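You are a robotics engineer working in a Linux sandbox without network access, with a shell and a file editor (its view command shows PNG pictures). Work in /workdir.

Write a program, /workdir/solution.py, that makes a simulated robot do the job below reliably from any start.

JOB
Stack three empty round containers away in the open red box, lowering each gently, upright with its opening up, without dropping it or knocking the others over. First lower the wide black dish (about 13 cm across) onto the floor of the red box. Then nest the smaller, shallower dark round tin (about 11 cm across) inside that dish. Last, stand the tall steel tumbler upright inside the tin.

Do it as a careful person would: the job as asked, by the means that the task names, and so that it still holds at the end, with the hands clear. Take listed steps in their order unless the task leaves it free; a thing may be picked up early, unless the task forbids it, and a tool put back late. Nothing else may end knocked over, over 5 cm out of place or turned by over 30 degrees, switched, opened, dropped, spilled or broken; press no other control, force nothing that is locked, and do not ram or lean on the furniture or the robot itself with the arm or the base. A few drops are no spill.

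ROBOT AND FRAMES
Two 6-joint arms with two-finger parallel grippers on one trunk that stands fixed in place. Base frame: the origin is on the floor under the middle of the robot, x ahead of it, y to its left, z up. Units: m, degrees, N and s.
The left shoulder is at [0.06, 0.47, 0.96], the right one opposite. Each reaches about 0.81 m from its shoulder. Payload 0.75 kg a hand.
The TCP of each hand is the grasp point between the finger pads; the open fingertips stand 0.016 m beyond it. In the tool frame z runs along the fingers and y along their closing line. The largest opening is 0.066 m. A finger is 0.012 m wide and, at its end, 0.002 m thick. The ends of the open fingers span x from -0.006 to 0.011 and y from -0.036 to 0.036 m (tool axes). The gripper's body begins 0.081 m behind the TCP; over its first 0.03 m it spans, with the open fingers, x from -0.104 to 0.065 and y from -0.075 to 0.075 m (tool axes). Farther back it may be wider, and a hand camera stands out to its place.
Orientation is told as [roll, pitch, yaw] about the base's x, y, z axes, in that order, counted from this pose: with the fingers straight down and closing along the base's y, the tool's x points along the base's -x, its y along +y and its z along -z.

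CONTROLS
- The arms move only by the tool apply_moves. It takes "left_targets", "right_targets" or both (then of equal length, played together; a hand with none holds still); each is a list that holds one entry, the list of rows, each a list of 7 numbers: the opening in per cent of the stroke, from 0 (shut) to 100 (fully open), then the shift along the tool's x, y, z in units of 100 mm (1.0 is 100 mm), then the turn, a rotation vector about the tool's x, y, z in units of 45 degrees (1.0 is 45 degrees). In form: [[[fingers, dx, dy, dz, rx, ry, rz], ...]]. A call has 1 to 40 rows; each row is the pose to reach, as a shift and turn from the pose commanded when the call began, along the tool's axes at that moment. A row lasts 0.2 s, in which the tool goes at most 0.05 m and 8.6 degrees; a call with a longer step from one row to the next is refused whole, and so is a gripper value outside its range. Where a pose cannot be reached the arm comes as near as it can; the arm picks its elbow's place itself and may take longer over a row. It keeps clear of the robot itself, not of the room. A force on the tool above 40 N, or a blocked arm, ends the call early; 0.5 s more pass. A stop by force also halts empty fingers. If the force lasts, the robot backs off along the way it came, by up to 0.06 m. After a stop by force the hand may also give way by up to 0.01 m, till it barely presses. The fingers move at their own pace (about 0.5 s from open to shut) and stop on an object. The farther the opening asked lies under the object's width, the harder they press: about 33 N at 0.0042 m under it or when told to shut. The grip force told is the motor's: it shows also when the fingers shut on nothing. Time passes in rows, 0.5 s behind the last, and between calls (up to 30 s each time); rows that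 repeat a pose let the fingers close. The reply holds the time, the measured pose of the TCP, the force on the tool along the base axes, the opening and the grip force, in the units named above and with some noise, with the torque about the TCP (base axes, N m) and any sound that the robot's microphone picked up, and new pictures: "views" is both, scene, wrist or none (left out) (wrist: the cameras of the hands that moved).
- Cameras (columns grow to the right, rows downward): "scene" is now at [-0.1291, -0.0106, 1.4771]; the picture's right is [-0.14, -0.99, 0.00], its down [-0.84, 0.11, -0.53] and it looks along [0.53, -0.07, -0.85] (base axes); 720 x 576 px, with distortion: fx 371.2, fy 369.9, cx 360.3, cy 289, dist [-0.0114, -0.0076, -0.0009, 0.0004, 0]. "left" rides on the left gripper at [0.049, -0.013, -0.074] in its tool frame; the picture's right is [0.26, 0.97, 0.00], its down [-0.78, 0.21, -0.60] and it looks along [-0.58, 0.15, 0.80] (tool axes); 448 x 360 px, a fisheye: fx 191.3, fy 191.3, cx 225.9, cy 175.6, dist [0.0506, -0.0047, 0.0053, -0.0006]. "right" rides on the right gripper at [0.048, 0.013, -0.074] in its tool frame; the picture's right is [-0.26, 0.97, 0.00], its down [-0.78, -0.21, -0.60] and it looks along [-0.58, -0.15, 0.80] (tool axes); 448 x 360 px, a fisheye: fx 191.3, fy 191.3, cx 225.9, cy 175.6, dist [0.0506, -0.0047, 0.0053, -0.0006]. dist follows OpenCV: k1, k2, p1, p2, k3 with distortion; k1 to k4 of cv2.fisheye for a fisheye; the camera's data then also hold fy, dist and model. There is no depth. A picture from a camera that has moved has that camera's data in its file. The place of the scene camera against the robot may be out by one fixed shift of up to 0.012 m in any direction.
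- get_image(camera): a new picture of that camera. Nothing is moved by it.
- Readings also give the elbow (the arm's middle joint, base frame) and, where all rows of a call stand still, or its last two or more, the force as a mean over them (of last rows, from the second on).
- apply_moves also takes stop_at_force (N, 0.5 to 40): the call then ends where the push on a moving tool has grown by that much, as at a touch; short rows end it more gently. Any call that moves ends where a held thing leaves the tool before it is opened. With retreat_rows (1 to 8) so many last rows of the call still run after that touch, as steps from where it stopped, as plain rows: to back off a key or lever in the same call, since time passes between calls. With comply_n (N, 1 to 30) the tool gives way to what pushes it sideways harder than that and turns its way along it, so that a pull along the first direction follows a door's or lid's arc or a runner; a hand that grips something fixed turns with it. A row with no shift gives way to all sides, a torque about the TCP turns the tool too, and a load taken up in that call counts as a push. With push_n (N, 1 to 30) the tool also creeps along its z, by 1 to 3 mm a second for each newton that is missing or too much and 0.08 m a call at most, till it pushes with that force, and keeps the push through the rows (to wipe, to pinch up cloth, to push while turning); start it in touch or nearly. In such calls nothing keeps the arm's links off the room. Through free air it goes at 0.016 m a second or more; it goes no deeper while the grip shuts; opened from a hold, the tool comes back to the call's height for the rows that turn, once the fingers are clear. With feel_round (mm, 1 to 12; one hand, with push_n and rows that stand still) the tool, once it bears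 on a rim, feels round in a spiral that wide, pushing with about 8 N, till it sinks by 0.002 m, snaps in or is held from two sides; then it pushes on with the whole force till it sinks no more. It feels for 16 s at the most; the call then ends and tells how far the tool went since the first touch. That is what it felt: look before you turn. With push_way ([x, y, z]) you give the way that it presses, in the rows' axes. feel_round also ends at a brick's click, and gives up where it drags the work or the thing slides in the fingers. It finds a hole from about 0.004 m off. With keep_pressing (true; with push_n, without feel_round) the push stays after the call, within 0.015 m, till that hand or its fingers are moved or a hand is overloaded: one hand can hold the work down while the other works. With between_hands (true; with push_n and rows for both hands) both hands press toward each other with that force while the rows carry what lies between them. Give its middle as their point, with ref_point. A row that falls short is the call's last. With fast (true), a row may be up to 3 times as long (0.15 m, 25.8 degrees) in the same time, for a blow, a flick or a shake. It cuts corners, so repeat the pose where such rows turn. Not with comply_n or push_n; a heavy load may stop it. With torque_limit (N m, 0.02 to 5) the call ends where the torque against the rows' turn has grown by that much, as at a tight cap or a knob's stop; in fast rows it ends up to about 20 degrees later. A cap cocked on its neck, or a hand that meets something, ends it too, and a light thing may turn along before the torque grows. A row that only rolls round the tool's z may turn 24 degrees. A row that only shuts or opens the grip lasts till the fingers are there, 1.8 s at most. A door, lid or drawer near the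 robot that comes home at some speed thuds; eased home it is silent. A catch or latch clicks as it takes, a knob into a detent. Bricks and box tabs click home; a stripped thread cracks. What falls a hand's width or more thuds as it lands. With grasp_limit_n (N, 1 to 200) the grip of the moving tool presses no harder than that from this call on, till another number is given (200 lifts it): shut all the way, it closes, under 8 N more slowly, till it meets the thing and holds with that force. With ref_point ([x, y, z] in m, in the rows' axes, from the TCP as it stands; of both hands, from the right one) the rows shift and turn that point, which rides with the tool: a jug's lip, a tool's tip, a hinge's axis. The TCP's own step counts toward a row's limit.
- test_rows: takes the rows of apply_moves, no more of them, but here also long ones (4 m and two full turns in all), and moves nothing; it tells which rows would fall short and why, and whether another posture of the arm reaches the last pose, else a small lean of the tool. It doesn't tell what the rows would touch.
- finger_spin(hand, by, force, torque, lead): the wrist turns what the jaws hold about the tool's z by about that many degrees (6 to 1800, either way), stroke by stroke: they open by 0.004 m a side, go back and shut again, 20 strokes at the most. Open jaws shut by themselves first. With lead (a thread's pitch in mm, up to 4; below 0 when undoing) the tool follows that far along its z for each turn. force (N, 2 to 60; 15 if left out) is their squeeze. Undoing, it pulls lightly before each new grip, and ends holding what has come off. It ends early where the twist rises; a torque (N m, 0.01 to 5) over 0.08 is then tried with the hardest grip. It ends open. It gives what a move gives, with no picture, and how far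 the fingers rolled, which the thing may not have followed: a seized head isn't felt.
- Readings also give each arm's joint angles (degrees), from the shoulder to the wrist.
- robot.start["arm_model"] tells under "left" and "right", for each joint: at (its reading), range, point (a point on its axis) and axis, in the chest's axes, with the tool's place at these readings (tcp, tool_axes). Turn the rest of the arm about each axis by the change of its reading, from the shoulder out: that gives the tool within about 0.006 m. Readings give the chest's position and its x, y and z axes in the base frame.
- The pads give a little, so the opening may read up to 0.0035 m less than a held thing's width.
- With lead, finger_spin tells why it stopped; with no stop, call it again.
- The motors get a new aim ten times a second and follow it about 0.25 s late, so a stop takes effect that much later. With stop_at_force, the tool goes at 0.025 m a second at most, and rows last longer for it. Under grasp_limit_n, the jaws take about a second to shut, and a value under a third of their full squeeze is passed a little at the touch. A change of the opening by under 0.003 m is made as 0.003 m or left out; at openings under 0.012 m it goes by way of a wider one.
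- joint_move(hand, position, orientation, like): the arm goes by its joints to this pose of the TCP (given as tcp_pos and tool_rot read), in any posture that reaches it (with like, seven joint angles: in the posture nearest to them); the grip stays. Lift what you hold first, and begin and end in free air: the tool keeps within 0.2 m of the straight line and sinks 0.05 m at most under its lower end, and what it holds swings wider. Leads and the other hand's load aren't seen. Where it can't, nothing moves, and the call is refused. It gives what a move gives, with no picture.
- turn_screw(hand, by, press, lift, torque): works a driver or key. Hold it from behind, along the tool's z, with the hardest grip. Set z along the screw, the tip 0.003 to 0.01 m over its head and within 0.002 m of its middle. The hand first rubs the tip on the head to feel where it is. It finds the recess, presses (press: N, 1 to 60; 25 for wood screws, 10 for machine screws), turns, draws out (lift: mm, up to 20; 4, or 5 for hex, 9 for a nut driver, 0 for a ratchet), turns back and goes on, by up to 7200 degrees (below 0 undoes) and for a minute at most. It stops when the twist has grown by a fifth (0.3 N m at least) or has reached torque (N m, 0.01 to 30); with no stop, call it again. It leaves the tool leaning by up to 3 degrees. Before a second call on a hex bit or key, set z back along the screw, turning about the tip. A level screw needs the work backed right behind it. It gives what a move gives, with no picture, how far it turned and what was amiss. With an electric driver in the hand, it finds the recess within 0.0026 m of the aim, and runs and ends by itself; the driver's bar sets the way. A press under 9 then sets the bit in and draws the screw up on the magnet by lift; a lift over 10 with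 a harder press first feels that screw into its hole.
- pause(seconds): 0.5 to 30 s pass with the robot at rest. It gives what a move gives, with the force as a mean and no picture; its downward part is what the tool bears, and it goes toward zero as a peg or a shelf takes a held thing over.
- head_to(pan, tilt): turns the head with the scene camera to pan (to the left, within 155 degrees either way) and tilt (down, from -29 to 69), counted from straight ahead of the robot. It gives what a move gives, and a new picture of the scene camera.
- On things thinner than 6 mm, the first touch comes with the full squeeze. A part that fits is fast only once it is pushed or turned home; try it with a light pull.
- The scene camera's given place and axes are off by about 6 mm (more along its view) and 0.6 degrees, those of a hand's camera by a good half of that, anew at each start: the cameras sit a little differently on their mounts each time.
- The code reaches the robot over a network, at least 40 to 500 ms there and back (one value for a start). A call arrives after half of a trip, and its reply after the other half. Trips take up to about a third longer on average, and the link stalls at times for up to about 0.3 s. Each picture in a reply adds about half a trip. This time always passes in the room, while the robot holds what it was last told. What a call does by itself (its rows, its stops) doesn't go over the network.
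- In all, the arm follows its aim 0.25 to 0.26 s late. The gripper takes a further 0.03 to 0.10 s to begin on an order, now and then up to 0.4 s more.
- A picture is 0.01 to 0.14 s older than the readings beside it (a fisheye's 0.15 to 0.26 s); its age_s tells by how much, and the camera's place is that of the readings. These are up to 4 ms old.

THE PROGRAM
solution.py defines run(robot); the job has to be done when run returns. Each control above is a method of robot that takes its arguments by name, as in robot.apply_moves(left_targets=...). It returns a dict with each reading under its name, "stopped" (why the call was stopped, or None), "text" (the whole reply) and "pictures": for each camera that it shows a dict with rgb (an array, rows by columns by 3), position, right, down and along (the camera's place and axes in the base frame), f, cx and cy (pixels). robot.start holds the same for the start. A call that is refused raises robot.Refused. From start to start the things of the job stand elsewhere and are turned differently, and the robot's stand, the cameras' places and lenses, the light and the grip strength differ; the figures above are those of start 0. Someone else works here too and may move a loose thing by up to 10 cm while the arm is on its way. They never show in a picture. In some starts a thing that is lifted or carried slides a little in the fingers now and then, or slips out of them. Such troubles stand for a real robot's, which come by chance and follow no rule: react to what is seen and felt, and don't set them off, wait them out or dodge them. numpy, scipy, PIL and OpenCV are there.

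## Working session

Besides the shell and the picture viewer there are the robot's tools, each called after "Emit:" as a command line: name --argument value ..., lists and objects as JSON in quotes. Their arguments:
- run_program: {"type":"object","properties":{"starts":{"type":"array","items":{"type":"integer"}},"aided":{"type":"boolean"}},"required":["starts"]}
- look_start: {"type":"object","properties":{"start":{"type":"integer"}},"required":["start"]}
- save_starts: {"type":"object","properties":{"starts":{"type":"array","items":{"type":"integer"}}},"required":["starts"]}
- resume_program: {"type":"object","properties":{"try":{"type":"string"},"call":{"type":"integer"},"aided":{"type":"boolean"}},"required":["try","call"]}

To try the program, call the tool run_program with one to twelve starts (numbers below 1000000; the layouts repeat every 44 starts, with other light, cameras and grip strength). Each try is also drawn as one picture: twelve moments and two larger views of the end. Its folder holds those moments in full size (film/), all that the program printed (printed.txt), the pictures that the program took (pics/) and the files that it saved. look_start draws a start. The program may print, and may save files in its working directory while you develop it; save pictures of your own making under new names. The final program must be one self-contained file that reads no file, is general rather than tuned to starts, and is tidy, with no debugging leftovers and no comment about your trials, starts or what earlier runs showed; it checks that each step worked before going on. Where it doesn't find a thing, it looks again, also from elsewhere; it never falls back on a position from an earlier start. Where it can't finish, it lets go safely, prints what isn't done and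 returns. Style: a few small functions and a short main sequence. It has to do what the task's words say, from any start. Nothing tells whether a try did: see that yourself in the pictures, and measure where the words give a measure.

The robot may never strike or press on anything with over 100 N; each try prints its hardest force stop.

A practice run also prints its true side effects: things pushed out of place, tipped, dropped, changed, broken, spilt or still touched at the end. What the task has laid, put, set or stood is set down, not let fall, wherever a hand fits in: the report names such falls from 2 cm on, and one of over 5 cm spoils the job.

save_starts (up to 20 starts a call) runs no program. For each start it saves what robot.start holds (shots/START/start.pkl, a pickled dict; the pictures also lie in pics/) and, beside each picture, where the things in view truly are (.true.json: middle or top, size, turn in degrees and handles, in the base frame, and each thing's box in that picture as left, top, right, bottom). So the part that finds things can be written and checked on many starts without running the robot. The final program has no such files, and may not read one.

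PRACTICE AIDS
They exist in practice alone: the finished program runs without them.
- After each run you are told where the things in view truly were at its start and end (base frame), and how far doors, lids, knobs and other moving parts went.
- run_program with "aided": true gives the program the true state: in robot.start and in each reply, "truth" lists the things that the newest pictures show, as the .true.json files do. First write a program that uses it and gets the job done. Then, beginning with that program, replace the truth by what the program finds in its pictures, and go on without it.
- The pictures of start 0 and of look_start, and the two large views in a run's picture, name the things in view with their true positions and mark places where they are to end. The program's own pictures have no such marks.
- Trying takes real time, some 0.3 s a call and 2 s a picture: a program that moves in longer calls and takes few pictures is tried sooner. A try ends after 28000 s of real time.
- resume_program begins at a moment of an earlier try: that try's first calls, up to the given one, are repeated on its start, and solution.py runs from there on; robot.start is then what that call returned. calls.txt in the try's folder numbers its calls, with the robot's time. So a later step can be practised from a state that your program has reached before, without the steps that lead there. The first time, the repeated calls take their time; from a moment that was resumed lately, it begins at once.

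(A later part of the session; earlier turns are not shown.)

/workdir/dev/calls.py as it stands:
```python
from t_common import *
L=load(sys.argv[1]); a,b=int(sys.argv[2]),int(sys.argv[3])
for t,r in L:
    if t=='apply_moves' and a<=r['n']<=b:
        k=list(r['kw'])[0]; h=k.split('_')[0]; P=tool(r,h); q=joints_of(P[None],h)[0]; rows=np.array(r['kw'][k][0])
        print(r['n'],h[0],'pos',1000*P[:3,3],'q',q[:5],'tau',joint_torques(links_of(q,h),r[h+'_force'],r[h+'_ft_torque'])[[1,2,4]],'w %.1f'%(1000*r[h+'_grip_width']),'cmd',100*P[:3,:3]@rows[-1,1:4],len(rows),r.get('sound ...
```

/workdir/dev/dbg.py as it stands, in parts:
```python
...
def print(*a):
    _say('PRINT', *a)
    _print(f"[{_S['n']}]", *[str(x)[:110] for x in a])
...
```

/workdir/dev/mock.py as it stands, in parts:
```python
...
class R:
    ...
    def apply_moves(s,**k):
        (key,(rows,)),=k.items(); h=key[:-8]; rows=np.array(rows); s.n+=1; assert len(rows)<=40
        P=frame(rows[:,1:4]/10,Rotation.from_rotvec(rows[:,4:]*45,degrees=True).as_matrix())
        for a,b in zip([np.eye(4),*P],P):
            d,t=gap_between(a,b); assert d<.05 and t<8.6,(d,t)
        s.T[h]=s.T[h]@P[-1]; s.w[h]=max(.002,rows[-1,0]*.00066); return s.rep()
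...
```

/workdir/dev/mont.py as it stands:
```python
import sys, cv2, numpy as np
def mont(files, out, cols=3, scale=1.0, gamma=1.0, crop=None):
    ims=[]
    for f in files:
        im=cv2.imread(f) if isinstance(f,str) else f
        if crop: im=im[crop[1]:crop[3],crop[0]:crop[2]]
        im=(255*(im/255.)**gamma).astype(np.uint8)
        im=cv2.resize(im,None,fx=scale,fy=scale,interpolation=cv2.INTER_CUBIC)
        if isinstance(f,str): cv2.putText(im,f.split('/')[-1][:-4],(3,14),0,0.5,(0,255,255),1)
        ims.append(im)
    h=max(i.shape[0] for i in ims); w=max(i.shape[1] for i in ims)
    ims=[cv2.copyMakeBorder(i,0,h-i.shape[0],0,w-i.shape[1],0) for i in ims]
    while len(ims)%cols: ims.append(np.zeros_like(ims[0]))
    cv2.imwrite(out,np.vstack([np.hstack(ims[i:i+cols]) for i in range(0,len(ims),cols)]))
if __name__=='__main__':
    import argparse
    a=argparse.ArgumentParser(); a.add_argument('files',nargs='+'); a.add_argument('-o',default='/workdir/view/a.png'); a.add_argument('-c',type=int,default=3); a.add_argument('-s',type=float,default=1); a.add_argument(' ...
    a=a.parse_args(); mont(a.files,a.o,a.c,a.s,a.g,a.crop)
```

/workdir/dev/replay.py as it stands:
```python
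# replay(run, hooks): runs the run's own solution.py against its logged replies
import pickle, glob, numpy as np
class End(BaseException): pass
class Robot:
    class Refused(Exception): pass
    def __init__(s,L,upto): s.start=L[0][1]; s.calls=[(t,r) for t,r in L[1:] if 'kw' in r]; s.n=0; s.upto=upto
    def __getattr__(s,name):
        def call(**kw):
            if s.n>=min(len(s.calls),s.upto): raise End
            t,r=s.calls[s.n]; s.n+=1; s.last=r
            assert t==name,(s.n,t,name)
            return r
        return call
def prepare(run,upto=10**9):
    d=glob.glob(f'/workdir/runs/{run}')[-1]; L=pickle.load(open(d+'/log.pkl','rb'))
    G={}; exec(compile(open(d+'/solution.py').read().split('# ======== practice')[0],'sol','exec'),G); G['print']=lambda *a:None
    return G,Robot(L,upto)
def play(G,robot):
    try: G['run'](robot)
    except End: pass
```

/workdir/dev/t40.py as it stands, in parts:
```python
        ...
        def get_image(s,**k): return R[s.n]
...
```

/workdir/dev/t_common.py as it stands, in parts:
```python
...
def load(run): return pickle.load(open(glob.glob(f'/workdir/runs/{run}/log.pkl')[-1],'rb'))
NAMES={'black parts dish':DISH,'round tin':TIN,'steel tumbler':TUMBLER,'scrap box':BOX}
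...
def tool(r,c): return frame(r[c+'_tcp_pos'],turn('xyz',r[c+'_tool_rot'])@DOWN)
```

View /workdir/runs/023_start180436/film.png

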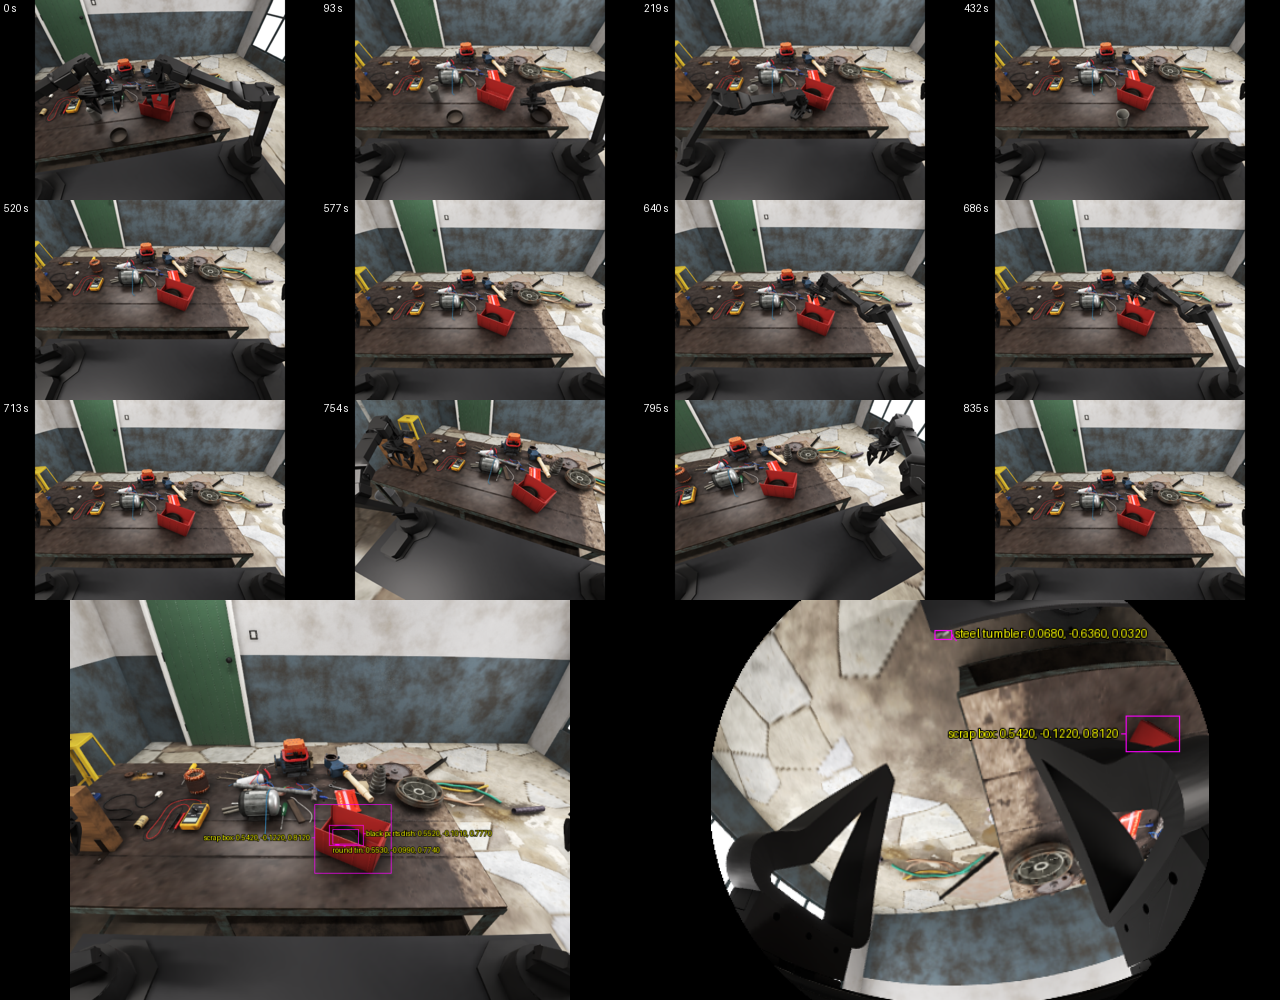

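```bash
cd /workdir/runs/023_start396012; awk -F'[][]' '$2>=112 && $2<=150' trace.txt | cut -c1-260; cd /workdir/dev; cat t_common.py show.py; python calls.py 023_start396012 128 148
```

```text
[112]  grip 20 w 13.80 moved [-0.9 -0.4 -4.4]
[113]  go r [ 385.2 -192.0  820.2] calls 1 off [ 1.3  0.6  1.3  0.1 -0.5  0.5] lean 0.00
[115]  go r [ 387.5 -190.6  922.4] calls 1 off [-1.7 -1.0  1.1  0.1 -0.2  0.2] lean 0.00
[116]  grip 100 w 65.90 moved [ 1.0 -1.0  1.8]
[116] LEFT dish 0.76 -0.51
[118]  go r [ 280.0 -580.0 1080.0] calls 2 off [ 0.6 -1.3 -2.0 -0.0 -0.2  0.2] lean 0.00
[119] SURVEY red box [490.8  84.8] off [20.8 20.8] dish [ 438.7 -153.4] off [19.7 19.6] tin [436.6 322.5] off [20.6 25.5] tumbler [595.6 365.4] off [26.6 31.4] yaw 42.32 edge 0.37 board [604.0 623.4]
[119] PICK left dish [ 377.6 -134.4  792.1] tooltilt 31.78 stretch 591.38 cl -103.20 q [-58.0  77.0  27.0 -20.0  50.0  60.0] cpu 4.56
[122]  go l [ 377.6 -134.4  943.7] calls 3 off [ 1.0  0.1 -1.5 -0.0 -0.1 -0.0] lean 4.75
[123]  grip 45 w 30.10 moved [-0.4  0.1 -3.3]
[125]   sight l dish 0.95 89 seen [-0.1  2.4  3.3 -0.4 -2.2 -0.0] err [18.7 11.2 -5.0  1.9  0.9  0.9]
[127]  go l [ 377.6 -134.4  847.1] calls 2 off [-0.3 -2.0  2.6 -0.1 -0.2 -0.2] lean 0.00
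[128]   sight l dish 0.82 133 seen [-1.1 -3.8 -1.8  0.0 -0.8  0.0] err [20.2 15.2 -3.4  1.1  0.6  1.2]
[132]  lower to 0.00 got 1.49 calls 4 off [1.6 0.2] w 30.10 tau -2.83
[134]  grip 0 w 2.60 moved [-1.3 -0.6 -2.4]
[136]   hold 0.63 0.63 change [ 5.3 -1.0 -0.9  1.2 -0.4 -0.4] held true-est (box axes) [2.5 2.3 0.9] tilt true 3 est 1.92 w 2.60
[137] !! stopped stopped in row 7 (left hand): the force on the tool passed its limit a
[138] !! stopped stopped in row 3 (left hand): the force on the tool passed its limit a
[138] PRINT Starting afresh: the left arm was stopped: stopped in row 3 (left hand): the force on the tool passed its limit at 40 N (the readings are from after the stop); the commanded pose is now the measured one.
[140] !! stopped stopped in row 2 (left hand): the force on the tool passed its limit a
[140]  go l [ 371.7 -126.6  943.0] calls 2 off [ 1.1  0.4 -0.4  0.0 -0.2  0.3] lean 2.00
[141] !! stopped stopped in row 4 (left hand): the force on the tool passed its limit a
[141] PRINT Starting afresh: the left arm was stopped: stopped in row 4 (left hand): the force on the tool passed its limit at 40 N (the readings are from after the stop); the commanded pose is now the measured one.
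[142] !! stopped stopped in row 4 (left hand): the force on the tool passed its limit a
[142] PRINT Starting afresh: the left arm was stopped: stopped in row 4 (left hand): the force on the tool passed its limit at 40 N (the readings are from after the stop); the commanded pose is now the measured one.
[143] !! stopped stopped in row 7 (left hand): the force on the tool passed its limit a
[143] PRINT Starting afresh: the left arm was stopped: stopped in row 7 (left hand): the force on the tool passed its limit at 40 N (the readings are from after the stop); the commanded pose is now the measured one.
[144] !! stopped stopped in row 4 (left hand): the force on the tool passed its limit a
[144] PRINT Starting afresh: the left arm was stopped: stopped in row 4 (left hand): the force on the tool passed its limit at 40 N (the readings are from after the stop); the commanded pose is now the measured one.
[145] !! stopped stopped in row 4 (left hand): the force on the tool passed its limit a
[145] PRINT Starting afresh: the left arm was stopped: stopped in row 4 (left hand): the force on the tool passed its limit at 40 N (the readings are from after the stop); the commanded pose is now the measured one.
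[147]  go l [ 400.0  450.0 1080.0] calls 2 off [-2.0  0.3 -3.7 -1.8  0.5  0.1] lean 0.00
[148] SURVEY red box [489.8  85.0] off [19.8 21.0] tin [436.3 323.3] off [20.3 26.3] tumbler [597.4 366.1] off [28.4 32.1] yaw 42.14 edge 0.37 board [604.0 623.4]
[148] PLACE BOX [32.0  0.0  4.0] left dish [517.7  49.5 797.2] tooltilt 30.76 stretch 553.69 cl -1.42 q [-50.0  66.0  46.0  32.0  53.0 -67.0] dip 10.00
[150]  go l [517.7  49.5 960.3] calls 2 off [ 0.2 -0.8 -2.0 -0.0 -0.2 -0.1] lean 0.00
import pickle, time, sys, glob
for _f in sorted(glob.glob('/workdir/dev/p[1-7]_*.py')): exec(compile(open(_f).read(),_f,'exec'))
from mont import mont
np.set_printoptions(linewidth=200,suppress=True,precision=1)
def load(run): return pickle.load(open(glob.glob(f'/workdir/runs/{run}/log.pkl')[-1],'rb'))
NAMES={'black parts dish':DISH,'round tin':TIN,'steel tumbler':TUMBLER,'scrap box':BOX}
def truth(r):
    return {NAMES[t['name']]:frame([*t['centre'][:2],t['foot_top_z'][0]],turn('z',t['yaw']-90 if t['name']=='scrap box' else 0)) for t in r['truth'] if t['name'] in NAMES}
def draw(view,things,scale=2,others=()):
    im=(255*(view.picture['rgb'][...,::-1]/255.)**.7)
    im[...,0]+=40*(view.clear<.5)
    im=cv2.resize(np.clip(im,0,255).astype(np.uint8),None,fx=scale,fy=scale,interpolation=cv2.INTER_CUBIC)
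    for sh,T in things:
        e=view.seen_edges(sh,T,others)
        if len(e):
            for u in view.trace(T,e)[0]: cv2.circle(im,tuple(int(round(v*16)) for v in (u+.5)*scale-.5),16,(0,255,0),-1,cv2.LINE_AA,4)
    return im
def diff(A,B,h=0):
    return np.r_[1000*(A[:3,3]+h*A[:3,2]-B[:3,3]-h*B[:3,2]),Rotation.from_matrix(A[:3,:3]@B[:3,:3].T).as_rotvec(degrees=True)]
def tool(r,c): return frame(r[c+'_tcp_pos'],turn('xyz',r[c+'_tool_rot'])@DOWN)
# show.py run n1 n2 ... : the wrist/scene pictures of these calls with the fits drawn in
from t_common import *
L=load(sys.argv[1]); ns=list(map(int,sys.argv[2:])); ims=[]; SH={s.name:s for s in (BOX,*STACK)}
for t,r in L:
    if t in('get_image','head_to') and r['n'] in ns:
        p=list(r['pictures'].values())[0]; v=View(p); im=(255*(p['rgb'][...,::-1]/255.)**.7).astype(np.uint8); sc=1.5 if p['model']=='fisheye' else .93
        im=cv2.resize(im,None,fx=sc,fy=sc,interpolation=cv2.INTER_CUBIC); txt=str(r['n'])
        for t2,f in L:
            if t2=='fit' and f['n']==r['n']:
                v.eye,v.axes=f['eye'],f['axes']; v.clear=np.unpackbits(f['clear'])[:v.clear.size].reshape(v.clear.shape).astype(np.float32)
                e=v.seen_edges(SH[f['name']],f['pose']); txt+=f" {f['name']} {f['score']:.2f}"
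                if len(e):
                    for u in v.trace(f['pose'],e)[0]: cv2.circle(im,tuple(int(round(x*16)) for x in (u+.5)*sc-.5),18,(0,255,0) if f['name']=='red box' else (255,255,0),-1,cv2.LINE_AA,4)
        cv2.putText(im,txt,(3,16),0,.55,(0,255,255),1); ims.append(im)
mont(ims,'/workdir/view/a.png',min(3,len(ims)))
129 l pos [ 357.4 -149.1  842.7] q [-59.9  73.3  23.8 -18.8  55.2] tau [-2.9  2.7 -0.2] w 30.1 cmd [ -0.9  -1.7 -12. ] 5 
130 l pos [ 356.6 -150.6  828.1] q [-60.   74.4  24.7 -19.6  53.1] tau [-2.6 -2.1  0.3] w 30.1 cmd [ -1.5   1.3 -20.5] 5 
131 l pos [ 358.  -148.6  812.6] q [-59.7  75.8  24.6 -20.4  52.5] tau [-2.7  0.2 -0.2] w 30.1 cmd [  3.5   2.5 -15. ] 5 
132 l pos [ 358.9 -149.3  797. ] q [-59.7  77.2  25.  -20.6  50.4] tau [-2.8 -2.4  0.4] w 30.1 cmd [ -3.3  -1.9 -16.9] 5 
134 l pos [ 358.1 -149.9  794.4] q [-59.8  77.1  25.7 -20.7  49.5] tau [-2.5 -1.3 -0.3] w 2.6 cmd [0. 0. 0.] 4 
135 l pos [ 356.1 -146.9  809.1] q [-59.8  75.8  25.  -19.9  52.7] tau [ 6.8  3.7 -0.2] w 2.6 cmd [ 5.3 -7.9 60.4] 7 
137 l pos [ 352.6 -145.4  877. ] q [-59.9  69.2  25.5 -19.4  57.4] tau [-0.4  0.6  0.3] w 2.6 cmd [ -3.6   6.1 117.1] 16 
138 l pos [ 351.5 -141.8  873. ] q [-59.8  68.5  27.5 -19.5  56.7] tau [-2.   1.5  0.2] w 2.6 cmd [ 6.1  1.4 89.4] 8 
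139 l pos [ 350.6 -138.8  935.4] q [-59.7  65.1  22.5 -18.1  63.9] tau [ 6.2  3.3 -0.2] w 2.6 cmd [-1.7  2.7 99.7] 9 
140 l pos [ 351.8 -140.2  944.4] q [-59.8  64.3  22.6 -17.9  63.2] tau [-0.6  1.9 -0.2] w 2.6 cmd [ 0.7 -2.4 10.1] 2 
141 l pos [ 350.2 -136.1  950.5] q [-59.7  63.3  23.1 -18.   64.3] tau [-2.3  2.   0.4] w 2.6 cmd [ 2.4 92.6 37.1] 31 
142 l pos [ 345.8 -129.   975.2] q [-59.6  60.5  23.8 -18.1  66.5] tau [-2.6  1.6  0.4] w 2.6 cmd [ 5.1 97.2 28.4] 31 
143 l pos [ 338.8 -107.1 1038.5] q [-58.7  54.5  23.1 -18.9  72.9] tau [-2.4 -1.3  0.4] w 2.6 cmd [ 8.1 96.3 24.6] 31 
144 l pos [ 336.4 -103.7 1048. ] q [-58.7  53.4  23.2 -19.   73.7] tau [-2.2  0.4  0.4] w 2.6 cmd [  6.6 100.5  17.8] 31 
145 l pos [ 334.1  -99.7 1051.2] q [-58.6  52.6  24.  -19.2  74.4] tau [-2.9  2.2  0.4] w 2.6 cmd [  7.  100.1  14.5] 31 
146 l pos [ 344.    22.9 1061.9] q [-49.2  27.2  64.  -25.4  63.9] tau [ 4.1 -2.2  0.4] w 2.6 cmd [  6.5 127.   27.1] 32 
147 l pos [ 377.8  435.1 1079.7] q [ 14.6   5.9  88.7 -34.9  95.4] tau [-1.1  3.4 -0.2] w 2.6 cmd [ 40.2 409.9   6.2] 20 
```

```bash
cd /workdir/dev; python show.py 023_start180436 209 213 217 218 220 225; python - <<'E'
from t_common import *
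L=load('023_start180436')
for t,r in L:
    if t in('get_image','head_to','apply_moves') and 205<=r['n']<=231:
        T=[x for x in (r.get('truth') or []) if x['name']=='steel tumbler']
        print(r['n'],t,round(r['time_s'],1) if 'time_s' in r else '', [(np.round(1000*np.array(x['centre']),1).tolist(),x['tilt']) for x in T], r.get('sound') or '', np.round(1000*np.array(r['right_tcp_pos']),1) if 'right_tcp_pos' in r else '')
E
python calls.py 023_start180436 214 229
```

```text
205 apply_moves 413.8 [([322.0, -23.0, 808.0], 1)]  [ 263.3 -588.6 1079.7]
206 apply_moves 414.9 [([323.0, -23.0, 808.0], 1)]  [ 263.3 -588.6 1079.7]
207 apply_moves 416.7 [([322.0, -24.0, 807.0], 0)]  [ 263.3 -588.6 1079.7]
208 apply_moves 419.0 [([322.0, -24.0, 807.0], 0)]  [ 263.3 -588.6 1079.7]
209 get_image  [([322.0, -24.0, 807.0], 0)]  
210 apply_moves 421.0 [([322.0, -24.0, 807.0], 0)]  [ 263.3 -588.6 1079.6]
211 apply_moves 422.8 [([322.0, -24.0, 807.0], 0)]  [ 263.3 -588.6 1079.6]
212 apply_moves 430.6 [([322.0, -24.0, 807.0], 0)]  [ 263.3 -588.6 1079.6]
213 head_to 431.8 [([322.0, -24.0, 807.0], 0)]  [ 263.3 -588.6 1079.5]
214 apply_moves 441.0 [([322.0, -24.0, 807.0], 0)]  [ 289.9 -200.3  981. ]
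215 apply_moves 446.4 [([322.0, -24.0, 807.0], 0)]  [300.6   3.6 935.9]
216 apply_moves 448.1 [([322.0, -24.0, 807.0], 0)]  [300.7   4.  935.8]
217 get_image  [([322.0, -24.0, 807.0], 0)]  
218 get_image  [([322.0, -24.0, 807.0], 0)]  
219 apply_moves 450.5 [([322.0, -24.0, 807.0], 0)]  [303.2   6.9 917.7]
220 get_image  [([322.0, -24.0, 807.0], 0)]  
221 apply_moves 453.1 [([390.0, -107.0, 806.0], 48)]  [301.1   5.7 902.7]
222 apply_moves 454.9 [([-29.0, -480.0, 50.0], 83)]  [301.7   2.4 888.5]
223 apply_moves 456.6 [([48.0, -584.0, 32.0], 84)]  [302.2   2.3 872.6]
224 apply_moves 458.0 [([66.0, -629.0, 32.0], 84)]  [302.3   3.5 862.9]
225 get_image  [([68.0, -633.0, 32.0], 84)]  
226 apply_moves 460.6 [([68.0, -636.0, 32.0], 84)]  [301.1   3.6 920. ]
227 apply_moves 467.4 [([68.0, -636.0, 32.0], 84)]  [ 274.1 -379.1 1031.6]
228 apply_moves 472.0 [([68.0, -636.0, 32.0], 84)]  [ 261.1 -588.4 1084.4]
229 apply_moves 474.5 [([68.0, -636.0, 32.0], 84)]  [ 261.  -589.3 1084.3]
230 head_to 475.8 [([68.0, -636.0, 32.0], 84)]  [ 261.  -589.2 1084.3]
231 head_to 479.5 [([68.0, -636.0, 32.0], 84)]  [ 261.  -589.1 1084.2]
214 r pos [ 289.9 -200.3  981. ] q [52.4 14.5 90.3 -5.2 79. ] tau [-2.3  2.4  0.4] w 66.1 cmd [-283.6 -272.3 -103.3] 32 
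215 r pos [300.6   3.6 935.9] q [65.6 45.3 52.6 -6.9 77.5] tau [-3.   1.2  0.4] w 66.1 cmd [-186.7   77.2  -50.1] 23 
216 r pos [300.7   4.  935.8] q [65.6 45.4 52.5 -6.9 77.5] tau [-3.2  0.8  0.4] w 30.1 cmd [0. 0. 0.] 4 
219 r pos [303.2   6.9 917.7] q [65.9 46.6 54.1 -8.2 74.4] tau [-2.5 -2.2  0.4] w 30.1 cmd [  1.6  -0.3 -22.6] 3 
221 r pos [301.1   5.7 902.7] q [66.2 45.2 59.6 -8.9 68.1] tau [ 4.2 -2.5  0.4] w 30.1 cmd [-1.1 -0.5  9.2] 7 
222 r pos [301.7   2.4 888.5] q [66.1 45.5 61.9 -9.2 65.5] tau [-1.7 -0.1 -0.2] w 30.1 cmd [  1.1  -6.6 -36.3] 5 
223 r pos [302.2   2.3 872.6] q [66.  46.9 62.6 -9.4 63.9] tau [-2.5 -1.2  0.4] w 30.1 cmd [ -0.5   0.8 -16.4] 5 
224 r pos [302.3   3.5 862.9] q [66.  47.7 63.2 -9.4 62.2] tau [-2.3 -2.   0.4] w 30.1 cmd [ -0.9   0.9 -11.3] 3 
226 r pos [301.1   3.6 920. ] q [66.  44.  58.2 -8.6 70.7] tau [ 4.3  2.9 -0.4] w 30.1 cmd [ 1.4  3.1 87.4] 7 
227 r pos [ 274.1 -379.1 1031.6] q [ 23.7 -11.9 107.2  -0.8  85.5] tau [ 2.8 -1.8 -0.4] w 30.1 cmd [-270.6  262.1  129.5] 30 
228 r pos [ 261.1 -588.4 1084.4] q [-32.1 -13.   98.1   1.9  94. ] tau [-1.   3.  -0.4] w 30.1 cmd [-205.2  -52.5   42.5] 19 
229 r pos [ 261.  -589.3 1084.3] q [-32.2 -13.   98.    1.8  93.9] tau [ 0.  -0.4  0. ] w 66.1 cmd [0. 0. 0.] 4 
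```

View /workdir/view/a.png

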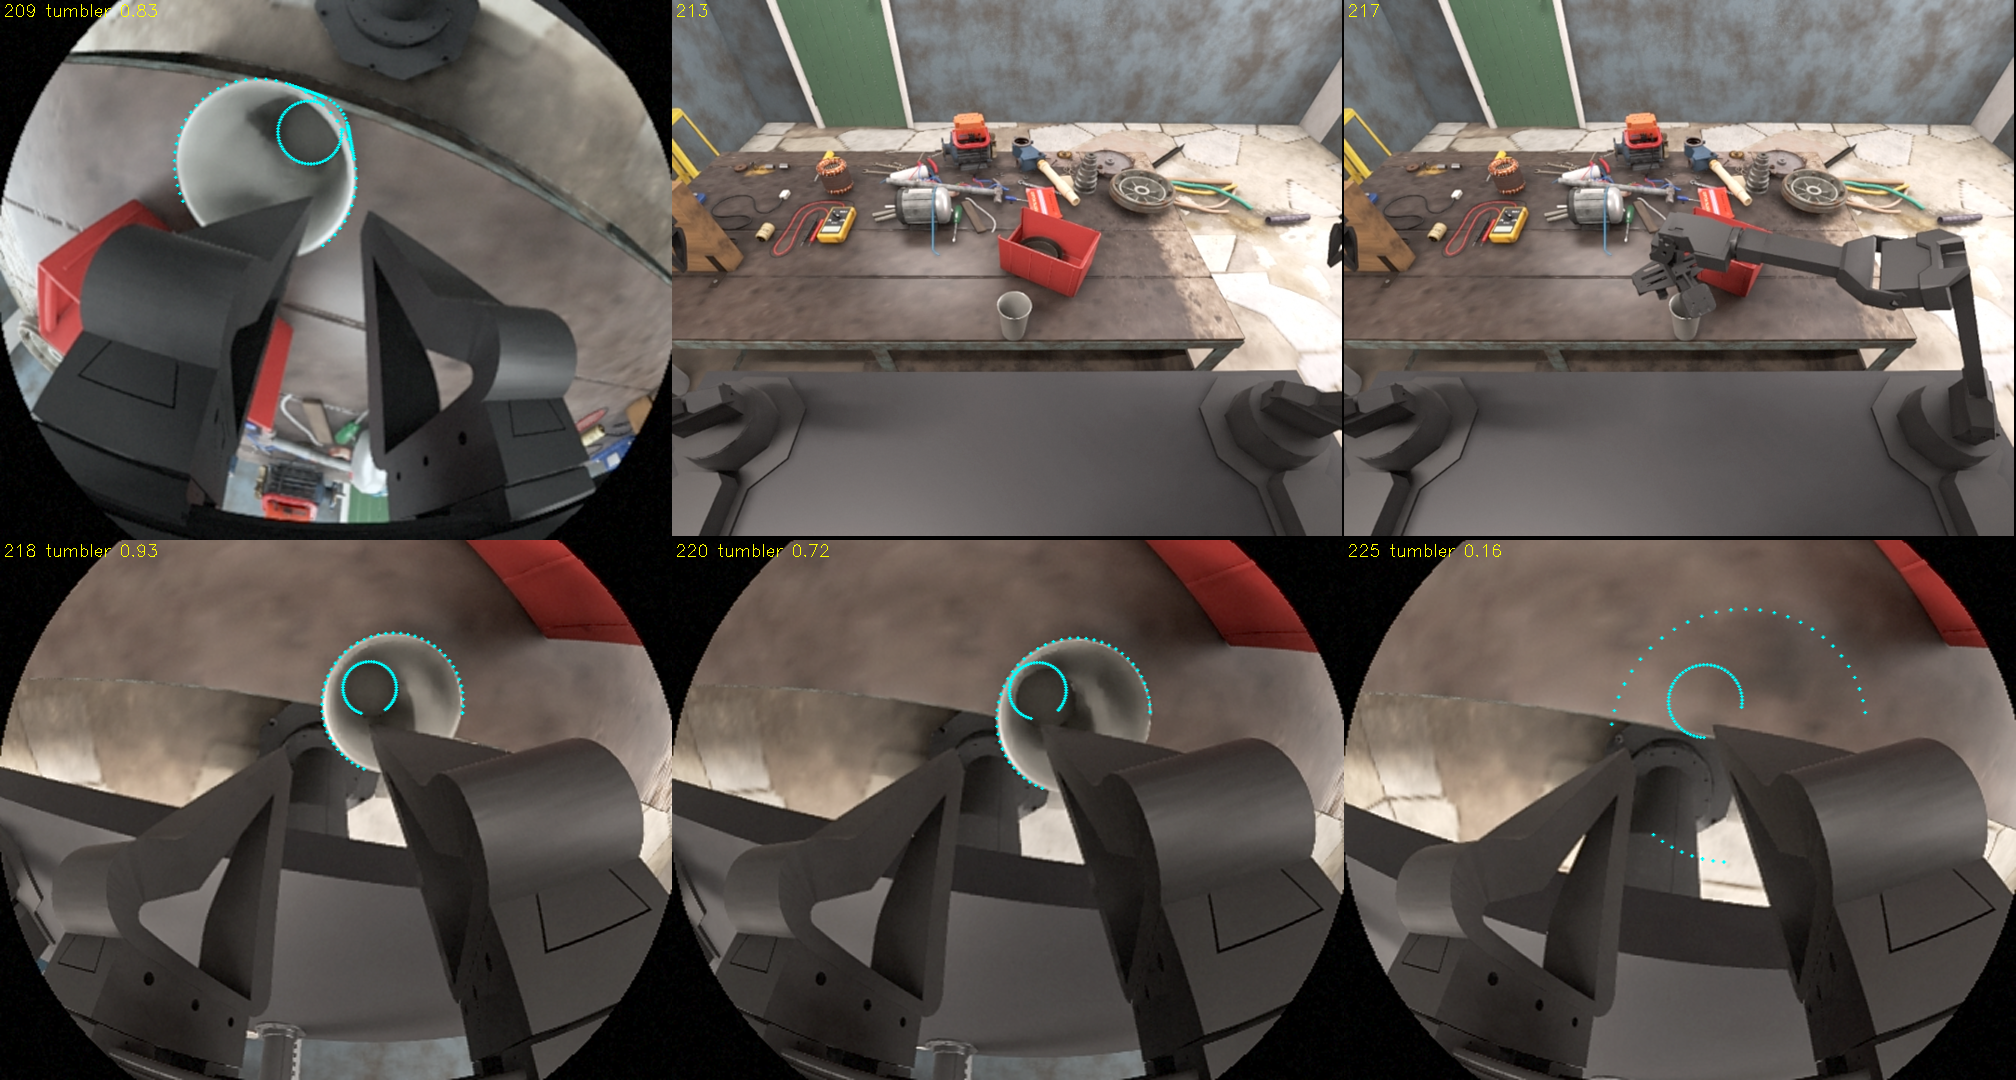

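```bash
cd /workdir/dev; cat ../runs/022_start180436/printed.txt; cat events.py; python - <<'E'
from t_common import *
L=load('023_start180436')
prev=None
for t,r in L:
    if t=='apply_moves' and r['n']==219: P=tool(r,'right')
    if t=='apply_moves' and r['n']==221:
        rows=np.array(r['kw']['right_targets'][0])
        for row in rows: print(100*P[:3,:3]@row[1:4], 45*P[:3,:3]@row[4:])
        print({k:v for k,v in r.items() if k not in('pictures','kw')})
E
```

```text
The dish, the tin and the tumbler are stacked in the box.
# events.py run... : extract what the estimator was given, for shadow.py
from replay import *
import sys,os
for d in sorted(sum((glob.glob(f'/workdir/runs/{a}') for a in sys.argv[1:]),[])):
    if os.path.exists(d+'/ev.pkl'): continue
    G,rb=prepare(d.split('/')[-1]); E=[]; st={'in':0,'cup':{}}
    def state(arm):
        if st['cup'].get(arm.side) is not arm.cup: E.append(('cup',arm.side,arm.cup and arm.cup.name,arm.hold)); st['cup'][arm.side]=arm.cup
    def wrap(cls,name,kind):
        f=getattr(cls,name)
        def g(self,*a,**k):
            arm=a[0] if kind in('sight','watch') else self; state(arm)
            if kind=='look' and st['in']: return f(self,*a,**k)
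            extra=([t.name for t in a[1]],a[2],{t.name:p for t,p in self.poses.items()}) if kind=='sight' else ()
            E.append((kind,arm.side,rb.n+1,arm.grip,*extra)); st['in']+=kind=='sight'
            try: return f(self,*a,**k)
            finally: st['in']-=kind=='sight'
        setattr(cls,name,g)
    wrap(G['Bench'],'check_unmoved','watch'); wrap(G['Arm'],'send','send'); wrap(G['Arm'],'look','look'); wrap(G['Bench'],'sight','sight')
    play(G,rb); pickle.dump(E,open(d+'/ev.pkl','wb')); print(d,len(E),rb.n,flush=True)
[ 1.2  2.4 27.4] [ 2.5 -1.1 -0.1]
[ 1.   1.5 37.2] [ 3.2 -1.6 -0.7]
[ 0.4  0.4 21. ] [ 1.7 -1.  -0.6]
[-0.1  0.1 10.4] [ 2.1 -1.2 -0.5]
[-0.9 -0.6 -0.1] [ 2.4 -1.3 -0.4]
[-0.5  0.2 13. ] [ 3.7 -1.9 -0.4]
[-0.9 -0.2  9.2] [ 4.2 -2.2 -0.6]
{'stopped': None, 'time_s': 453.1, 'left_tcp_pos': [0.2498, 0.5652, 1.0806], 'left_tool_rot': [0.7, 2.1, 2.2], 'left_force': [-1.8, -1.4, -1.3], 'left_ft_torque': [-0.03, -0.11, 0.04], 'left_grip_width': 0.0657, 'left_finger_force': 0.0, 'left_joint angles': [-25.2, -26.5, 0.0, 111.7, -1.5, 96.6, -23.1], 'left_elbow': [-0.0129, 0.4362, 1.2549], 'right_tcp_pos': [0.3011, 0.0057, 0.9027], 'right_tool_rot': [1.7, 10.9, -153.4], 'right_force': [11.4, 25.1, -0.3], 'right_ft_torque': [-0.34, 0.16, -0.06], 'right_grip_width': 0.0301, 'right_finger_force': 0.2, 'right_joint angles': [66.2, 34.0, 0.0, 70.8, -8.9, 68.1, -137.5], 'right_elbow': [0.1479, -0.2711, 1.175], "right joints allow a turn about the tool's z of": [310.0, -30.0], 'chest position': [-0.0001, 0.0, 0.9601], 'chest axes': [[1.0, 0.0, 0.0], [0.0, 1.0, 0.0], [0.0, 0.0, 1.0]], 'head pan, tilt': [-0.1, 48.1], 'stops so far': '1, the hardest at 40 N', 'truth': [{'name': 'scrap box', 'centre': [0.542, -0.122, 0.812], 'size': [0.15, 0.235, 0.125], 'yaw': 151.0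, 'tilt': 0, 'foot_top_z': [0.75, 0.875], 'handles': [[0.597, -0.021, 0.815]]}, {'name': 'steel tumbler', 'centre': [0.39, -0.107, 0.806], 'size': [0.076, 0.074, 0.114], 'yaw': 57.0, 'tilt': 48, 'foot_top_z': [0.733, 0.879]}], 'n': 221}
```

```bash
cd /workdir/dev; cat > t43.py <<'E'
from t_common import *
import os
for d in sorted(glob.glob('/workdir/runs/*/log.pkl')):
    try: L=pickle.load(open(d,'rb'))
    except Exception as e: continue
    last={}; tcp={}; w={}; tm=0
    for t,r in L:
        if t not in('start','get_image','head_to','apply_moves') or not isinstance(r,dict): continue
        prev=dict(tcp); pw=dict(w)
        for s in('left','right'):
            if s+'_tcp_pos' in r: tcp[s]=np.array(r[s+'_tcp_pos']); w[s]=r[s+'_grip_width']
        for x in r.get('truth') or []:
            if x['name'] not in NAMES: continue
            c=np.array(x['centre'])
            if x['name'] in last:
                c0,n0,tl=last[x['name']]
                if np.linalg.norm((c-c0)[:2])>.006 and pw and min(w.values())>.012 and min(pw.values())>.012 and r.get('n',0)-n0<=3:
                    s=min(tcp,key=lambda s:np.linalg.norm(tcp[s]-c0))
                    print(d.split('/')[-2],r.get('n'),n0,x['name'][-7:],'move',1000*(c-c0),'tilt',tl,x.get('tilt'),'tcp-c before',1000*(prev[s]-c0),'after',1000*(tcp[s]-c0),'d %.0f %.0f'%(1000*np.linalg.norm(prev[s]-c0),1000*np.linalg.norm(tcp[s]-c0)))
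            last[x['name']]=c,r.get('n',0),x.get('tilt')
E
python t43.py 2>&1 | cut -c1-220 | tail -70
```

```text
012_start0 111 110 ts dish move [-3. -9. 93.] tilt 2 6 tcp-c before [ 40.3 -21.4  14.6] after [ 38.7 -26.7 115.4] d 48 125
012_start0 111 110 rap box move [-1. -6.  0.] tilt 0 0 tcp-c before [ 31.3 -25.4 -20.4] after [ 29.7 -30.7  80.4] d 45 91
012_start0 111 110 und tin move [-3. -9. 94.] tilt 1 7 tcp-c before [ 43.3 -22.4  11.6] after [ 41.7 -27.7 112.4] d 50 123
012_start0 112 111 ts dish move [ 1.  6. 19.] tilt 6 5 tcp-c before [ 41.7 -17.7  22.4] after [ 42.  -11.4  41.8] d 51 60
012_start0 112 111 und tin move [ 1.  6. 19.] tilt 7 8 tcp-c before [ 44.7 -18.7  18.4] after [ 45.  -12.4  37.8] d 52 60
012_start0 113 112 ts dish move [  24.    1. -113.] tilt 5 0 tcp-c before [ 41.  -17.4  22.8] after [ 41.9 -15.4  30.7] d 50 54
012_start0 113 112 und tin move [  28.    1. -120.] tilt 8 0 tcp-c before [ 44.  -18.4  18.8] after [ 44.9 -16.4  26.7] d 51 55
013_start0 118 117 tumbler move [-18.  56.   0.] tilt 0 1 tcp-c before [-18.5  31.2 132.3] after [-14.4  39.6 107.9] d 137 116
013_start0 119 118 tumbler move [-4. 11.  0.] tilt 1 0 tcp-c before [  3.6 -16.4 107.9] after [  3.6 -16.4 107.9] d 109 109
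013_start1 19 18 ts dish move [-29. -52.   0.] tilt 0 0 tcp-c before [ 34.5  54.4 167.8] after [36.5 55.7 75.7] d 180 101
013_start1 21 20 ts dish move [-4. -8.  0.] tilt 0 0 tcp-c before [ 66.5 108.7  75.7] after [ 66.5 109.6 150.1] d 148 197
013_start2 23 22 ts dish move [61.  2.  0.] tilt 0 0 tcp-c before [-64.5   4.7 172.4] after [-64.7   7.   68.3] d 184 94
013_start2 24 23 ts dish move [31.  1.  0.] tilt 0 0 tcp-c before [-125.7    5.    68.3] after [-125.7    5.    68.3] d 143 143
014_start2 26 25 ts dish move [51. 21.  0.] tilt 0 0 tcp-c before [-22.5  57.6  76.3] after [-22.5  57.6  76.3] d 98 98
014_start2 27 26 ts dish move [31. 12.  0.] tilt 0 0 tcp-c before [-73.5  36.6  76.3] after [-74.1  37.  148.4] d 112 170
014_start9 222 221 tumbler move [ 4.  5. -3.] tilt 7 0 tcp-c before [ 4.9 24.2 51.9] after [ 6.  23.2 83.6] d 57 87
015_start22 23 22 ts dish move [-34.  37.   0.] tilt 0 0 tcp-c before [ 33.4  56.  174.3] after [32.  58.2 83.9] d 186 107
016_start25 247 246 tumbler move [ 4. -5. -4.] tilt 11 0 tcp-c before [ 5.3 32.7 42.7] after [ 4.5 32.8 73.8] d 54 81
016_start4 28 27 ts dish move [  9. -27.   0.] tilt 0 0 tcp-c before [18.  76.4 73.9] after [18.  76.4 73.9] d 108 108
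016_start4 29 28 ts dish move [ 11. -32.   0.] tilt 0 0 tcp-c before [  9.  103.4  73.9] after [ 6.1 95.1 60.5] d 127 113
016_start7 22 21 ts dish move [ 34. -48.   0.] tilt 0 0 tcp-c before [ 71.5  18.8 162.9] after [61.8 20.8 73.9] d 179 99
016_start7 24 23 ts dish move [ 19. -27.   0.] tilt 0 0 tcp-c before [25.8 70.8 73.9] after [ 27.9  71.8 148. ] d 106 167
017_start11 22 21 ts dish move [-26.  -8.   0.] tilt 0 0 tcp-c before [-50.7 -29.4 164.2] after [-56.1 -29.   77.9] d 174 100
017_start11 23 22 ts dish move [-45. -13.   0.] tilt 0 0 tcp-c before [-30.1 -21.   77.9] after [-30.1 -21.   77.9] d 86 86
017_start3 23 22 ts dish move [ 53. -14.   0.] tilt 0 0 tcp-c before [-64.   11.8 165.5] after [-63.7  13.4  79.7] d 178 103
017_start3 25 24 ts dish move [12. -3.  0.] tilt 0 0 tcp-c before [-116.7   27.4   79.7] after [-95.3  22.4  65.5] d 144 118
017_start37 27 26 ts dish move [-16. -56.   0.] tilt 0 0 tcp-c before [ 11.8  50.1 167.5] after [ 7.7 54.8 74.5] d 175 93
017_start41 22 21 ts dish move [ 9. 26.  0.] tilt 0 0 tcp-c before [27.7 57.5 76.3] after [27.7 57.5 76.3] d 99 99
017_start41 23 22 ts dish move [11. 34.  0.] tilt 0 0 tcp-c before [18.7 31.5 76.3] after [15.  37.3 61.7] d 85 74
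017_start8 120 119 tumbler move [-14.  60.   0.] tilt 0 0 tcp-c before [-32.   11.1 122.7] after [-36.3  -2.4 110.8] d 127 117
018_start136427 74 73 und tin move [ 27. -80.   0.] tilt 0 0 tcp-c before [-48.2 -18.7  77. ] after [-50.1 -17.   76.9] d 93 93
018_start2523 118 117 und tin move [10. 10.  0.] tilt 0 0 tcp-c before [-54.8  15.8  72. ] after [-50.9  17.3  58. ] d 92 79
018_start2523 119 118 und tin move [28. 28.  0.] tilt 0 0 tcp-c before [-60.9   7.3  58. ] after [-61.1   8.   41.7] d 84 74
018_start387231 77 76 und tin move [52. 10.  0.] tilt 0 0 tcp-c before [-60.7  26.5  72.2] after [-60.7  26.5  72.2] d 98 98
018_start387231 78 77 und tin move [30.  7.  0.] tilt 0 0 tcp-c before [-112.7   16.5   72.2] after [-86.6  22.4  63. ] d 135 109
018_start40064 25 24 ts dish move [-46.  25.   0.] tilt 0 0 tcp-c before [45.2 51.  75.5] after [45.2 51.  75.5] d 102 102
018_start40064 26 25 ts dish move [-8.  5.  0.] tilt 0 0 tcp-c before [91.2 26.  75.5] after [78.4 33.1 59.8] d 121 104
018_start880033 23 22 ts dish move [8. 3. 0.] tilt 0 0 tcp-c before [ 14.7  63.1 166.4] after [13.2 68.4 74.9] d 179 102
018_start880033 24 23 ts dish move [48. 20.  0.] tilt 0 0 tcp-c before [ 5.2 65.4 74.9] after [ 5.2 65.4 74.9] d 100 100
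018_start880033 25 24 ts dish move [31. 13.  0.] tilt 0 0 tcp-c before [-42.8  45.4  74.9] after [-42.4  45.  146.9] d 97 159
019_start13 24 23 ts dish move [  0. -58.   0.] tilt 0 0 tcp-c before [-54.7  14.7 166.1] after [-59.3  18.   76.9] d 175 99
019_start13 26 25 ts dish move [  0. -18.   0.] tilt 0 0 tcp-c before [-59.3  80.   76.9] after [-59.5  80.1 152.5] d 126 182
019_start20 75 74 und tin move [21. 54.  0.] tilt 0 0 tcp-c before [-47.8  14.8  75.3] after [-49.   20.5  60.7] d 90 81
020_start13 25 24 ts dish move [12. 28.  0.] tilt 0 0 tcp-c before [-61.7  13.7  84.6] after [-61.7  13.7  84.6] d 106 106
020_start13 26 25 ts dish move [15. 32.  0.] tilt 0 0 tcp-c before [-73.7 -14.3  84.6] after [-77.2 -11.1  68.9] d 113 104
020_start26 291 290 ts dish move [ 4. 11. -4.] tilt 4 0 tcp-c before [ 3.6 33.5 74.6] after [  8.3  38.1 124.8] d 82 131
020_start26 291 290 rap box move [ 3.  9. -5.] tilt 4 0 tcp-c before [-3.4 33.5 38.6] after [ 1.3 38.1 88.8] d 51 97
020_start26 291 290 und tin move [ 4. 11. -4.] tilt 4 0 tcp-c before [ 4.6 32.5 77.6] after [  9.3  37.1 127.8] d 84 133
020_start26 291 290 tumbler move [ 3.  8. -4.] tilt 58 59 tcp-c before [-15.4  25.5  39.6] after [-10.7  30.1  89.8] d 50 95
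023_start180436 221 220 tumbler move [ 68. -83.  -1.] tilt 0 48 tcp-c before [-18.8  30.9 110.7] after [-20.9  29.7  95.7] d 116 102
023_start180436 222 221 tumbler move [-419. -373. -756.] tilt 48 83 tcp-c before [-88.9 112.7  96.7] after [-88.3 109.4  82.5] d 173 163
023_start180436 223 222 tumbler move [  77. -104.  -18.] tilt 83 84 tcp-c before [330.7 482.4 838.5] after [331.2 482.3 822.6] d 1022 1009
023_start180436 224 223 tumbler move [ 18. -45.   0.] tilt 84 84 tcp-c before [254.2 586.3 840.6] after [254.3 587.5 830.9] d 1056 1049
023_start396012 70 69 ts dish move [ 37. -61.   0.] tilt 0 0 tcp-c before [-11.9  54.2 170.5] after [-11.   56.   75.6] d 179 95
023_start396012 71 70 ts dish move [ 5. -8.  0.] tilt 0 0 tcp-c before [-48.  117.   75.6] after [-48.  117.   75.6] d 147 147
```

```bash
cd /workdir; cat > solution.py <<'E'
def run(robot):
    for i in range(16):
        r = robot.get_image(camera='right')
        t = [x for x in r['truth'] if x['name'] == 'steel tumbler']
        print(i, r.get('time_s'), [(x['centre'], x['tilt']) for x in t])
E
sed -n 217,223p runs/023_start180436/calls.txt
```

```text
217 448.4 s get_image
218 448.9 s get_image
219 450.5 s apply_moves
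220 450.8 s get_image
221 453.1 s apply_moves
222 454.9 s apply_moves
223 456.6 s apply_moves
```

Emit:
resume_program --try "023_start180436" --call 220 --aided true

```text
start 180436: the program ran to its end; ended at 457 s after 16 calls; force stops 1, the hardest at 40 N; side effects: none; picture: runs/024_start180436/film.png
truly, at the start (base frame, m): black parts dish middle [0.378, -0.419, 0.773], turned -50.0 degrees; scrap box middle [0.542, -0.122, 0.812], turned 151.0 degrees; round tin middle [0.363, 0.162, 0.766], turned 19.0 degrees; steel tumbler middle [0.548, 0.332, 0.807], turned 88.0 degrees
truly, at the end (base frame, m): black parts dish middle [0.552, -0.1, 0.777], turned 95.0 degrees; scrap box middle [0.542, -0.122, 0.813], turned 151.0 degrees; round tin middle [0.553, -0.099, 0.774], turned 89.0 degrees; steel tumbler middle [0.322, -0.024, 0.807], turned 56.0 degrees
truly, parts that move: tester dial turns from 0 (shut) to 110 (open) degrees: 0 at the start, 0 to 0 on the way, 0 at the end
0 None [([0.322, -0.024, 0.807], 0)]
1 None [([0.322, -0.024, 0.807], 0)]
2 None [([0.322, -0.024, 0.807], 0)]
3 None [([0.322, -0.024, 0.807], 0)]
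4 None [([0.322, -0.024, 0.807], 0)]
5 None [([0.322, -0.024, 0.807], 0)]
6 None [([0.322, -0.024, 0.807], 0)]
7 None [([0.322, -0.024, 0.807], 0)]
8 None [([0.322, -0.024, 0.807], 0)]
9 None [([0.322, -0.024, 0.807], 0)]
10 None [([0.322, -0.024, 0.807], 0)]
11 None [([0.322, -0.024, 0.807], 0)]
12 None [([0.322, -0.024, 0.807], 0)]
13 None [([0.322, -0.024, 0.807], 0)]
14 None [([0.322, -0.024, 0.807], 0)]
15 None [([0.322, -0.024, 0.807], 0)]
```

```bash
cd /workdir; cat > solution.py <<'E'
import numpy as np
from scipy.spatial.transform import Rotation
def run(robot):
    r = robot.apply_moves(right_targets=[[[45, 0, 0, 0, 0, 0, 0]]])
    for i in range(8):
        R = Rotation.from_euler('xyz', r['right_tool_rot'], degrees=True).as_matrix() @ np.diag([-1., 1, -1])
        r = robot.apply_moves(right_targets=[[[45, *(R.T @ [0, 0, -0.03]), 0, 0, 0]]])
        print('move', r['time_s'], r['right_tcp_pos'], r['right_force'])
        for k in range(3):
            g = robot.get_image(camera='right')
            t = [x for x in g['truth'] if x['name'] == 'steel tumbler']
            print('   ', [(x['centre'], x['tilt']) for x in t])
        if t and abs(t[0]['centre'][0] - .322) > .003:
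            for k in range(12):
                g = robot.get_image(camera='right')
                print('   ', [(x['centre'], x['tilt']) for x in g['truth'] if x['name'] == 'steel tumbler'])
            break
E
```

```text
(no output)
```

Emit:
resume_program --try "023_start180436" --call 220 --aided true

```text
start 180436: the program ran to its end; ended at 458 s after 17 calls; force stops 0; side effects: tumbler tipped; rag was pushed out of place; picture: runs/025_start180436/film.png
truly, at the start (base frame, m): black parts dish middle [0.378, -0.419, 0.773], turned -50.0 degrees; scrap box middle [0.542, -0.122, 0.812], turned 151.0 degrees; round tin middle [0.363, 0.162, 0.766], turned 19.0 degrees; steel tumbler middle [0.548, 0.332, 0.807], turned 88.0 degrees
truly, at the end (base frame, m): scrap box middle [0.542, -0.122, 0.812], turned 151.0 degrees; steel tumbler middle [0.934, -0.34, 0.117], turned -58.0 degrees
move 452.8 [0.3031, 0.0068, 0.9146] [2.8, 5.3, 6.4]
    [([0.389, -0.1, 0.809], 41)]
    [([0.374, -0.122, 0.787], 79)]
    [([0.344, -0.132, 0.782], 84)]
    [([0.318, -0.144, 0.782], 84)]
    [([0.269, -0.15, 0.759], 68)]
    [([0.181, -0.15, 0.109], 81)]
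    [([0.913, -0.502, 0.149], 101)]
    [([1.084, -0.468, 0.118], 84)]
    [([1.055, -0.449, 0.117], 84)]
    [([1.026, -0.432, 0.117], 84)]
    [([0.998, -0.411, 0.117], 84)]
    [([0.977, -0.392, 0.117], 84)]
    [([0.961, -0.376, 0.117], 84)]
    [([0.948, -0.361, 0.117], 84)]
    [([0.939, -0.348, 0.117], 84)]
```

```bash
cd /workdir/dev; ls ../runs/025_start180436/pics | head -40; python - <<'E'
from t_common import *
fs=sorted(glob.glob('/workdir/runs/025_start180436/pics/*right.png'))[:6]
ims=[cv2.resize(cv2.imread(f),None,fx=1.4,fy=1.4) for f in fs]
mont(ims,'/workdir/view/a.png',3); print(fs)
E
```

```text
260_right.json
260_right.png
263_right.json
263_right.png
264_right.json
264_right.png
265_right.json
265_right.png
266_right.json
266_right.png
267_right.json
267_right.png
268_right.json
268_right.png
269_right.json
269_right.png
270_right.json
270_right.png
271_right.json
271_right.png
272_right.json
272_right.png
273_right.json
273_right.png
274_right.json
274_right.png
275_right.json
275_right.png
276_right.json
276_right.png
277_right.json
277_right.png
['/workdir/runs/025_start180436/pics/260_right.png', '/workdir/runs/025_start180436/pics/263_right.png', '/workdir/runs/025_start180436/pics/264_right.png', '/workdir/runs/025_start180436/pics/265_right.png', '/workdir/runs/025_start180436/pics/266_right.png', '/workdir/runs/025_start180436/pics/267_right.png']
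```

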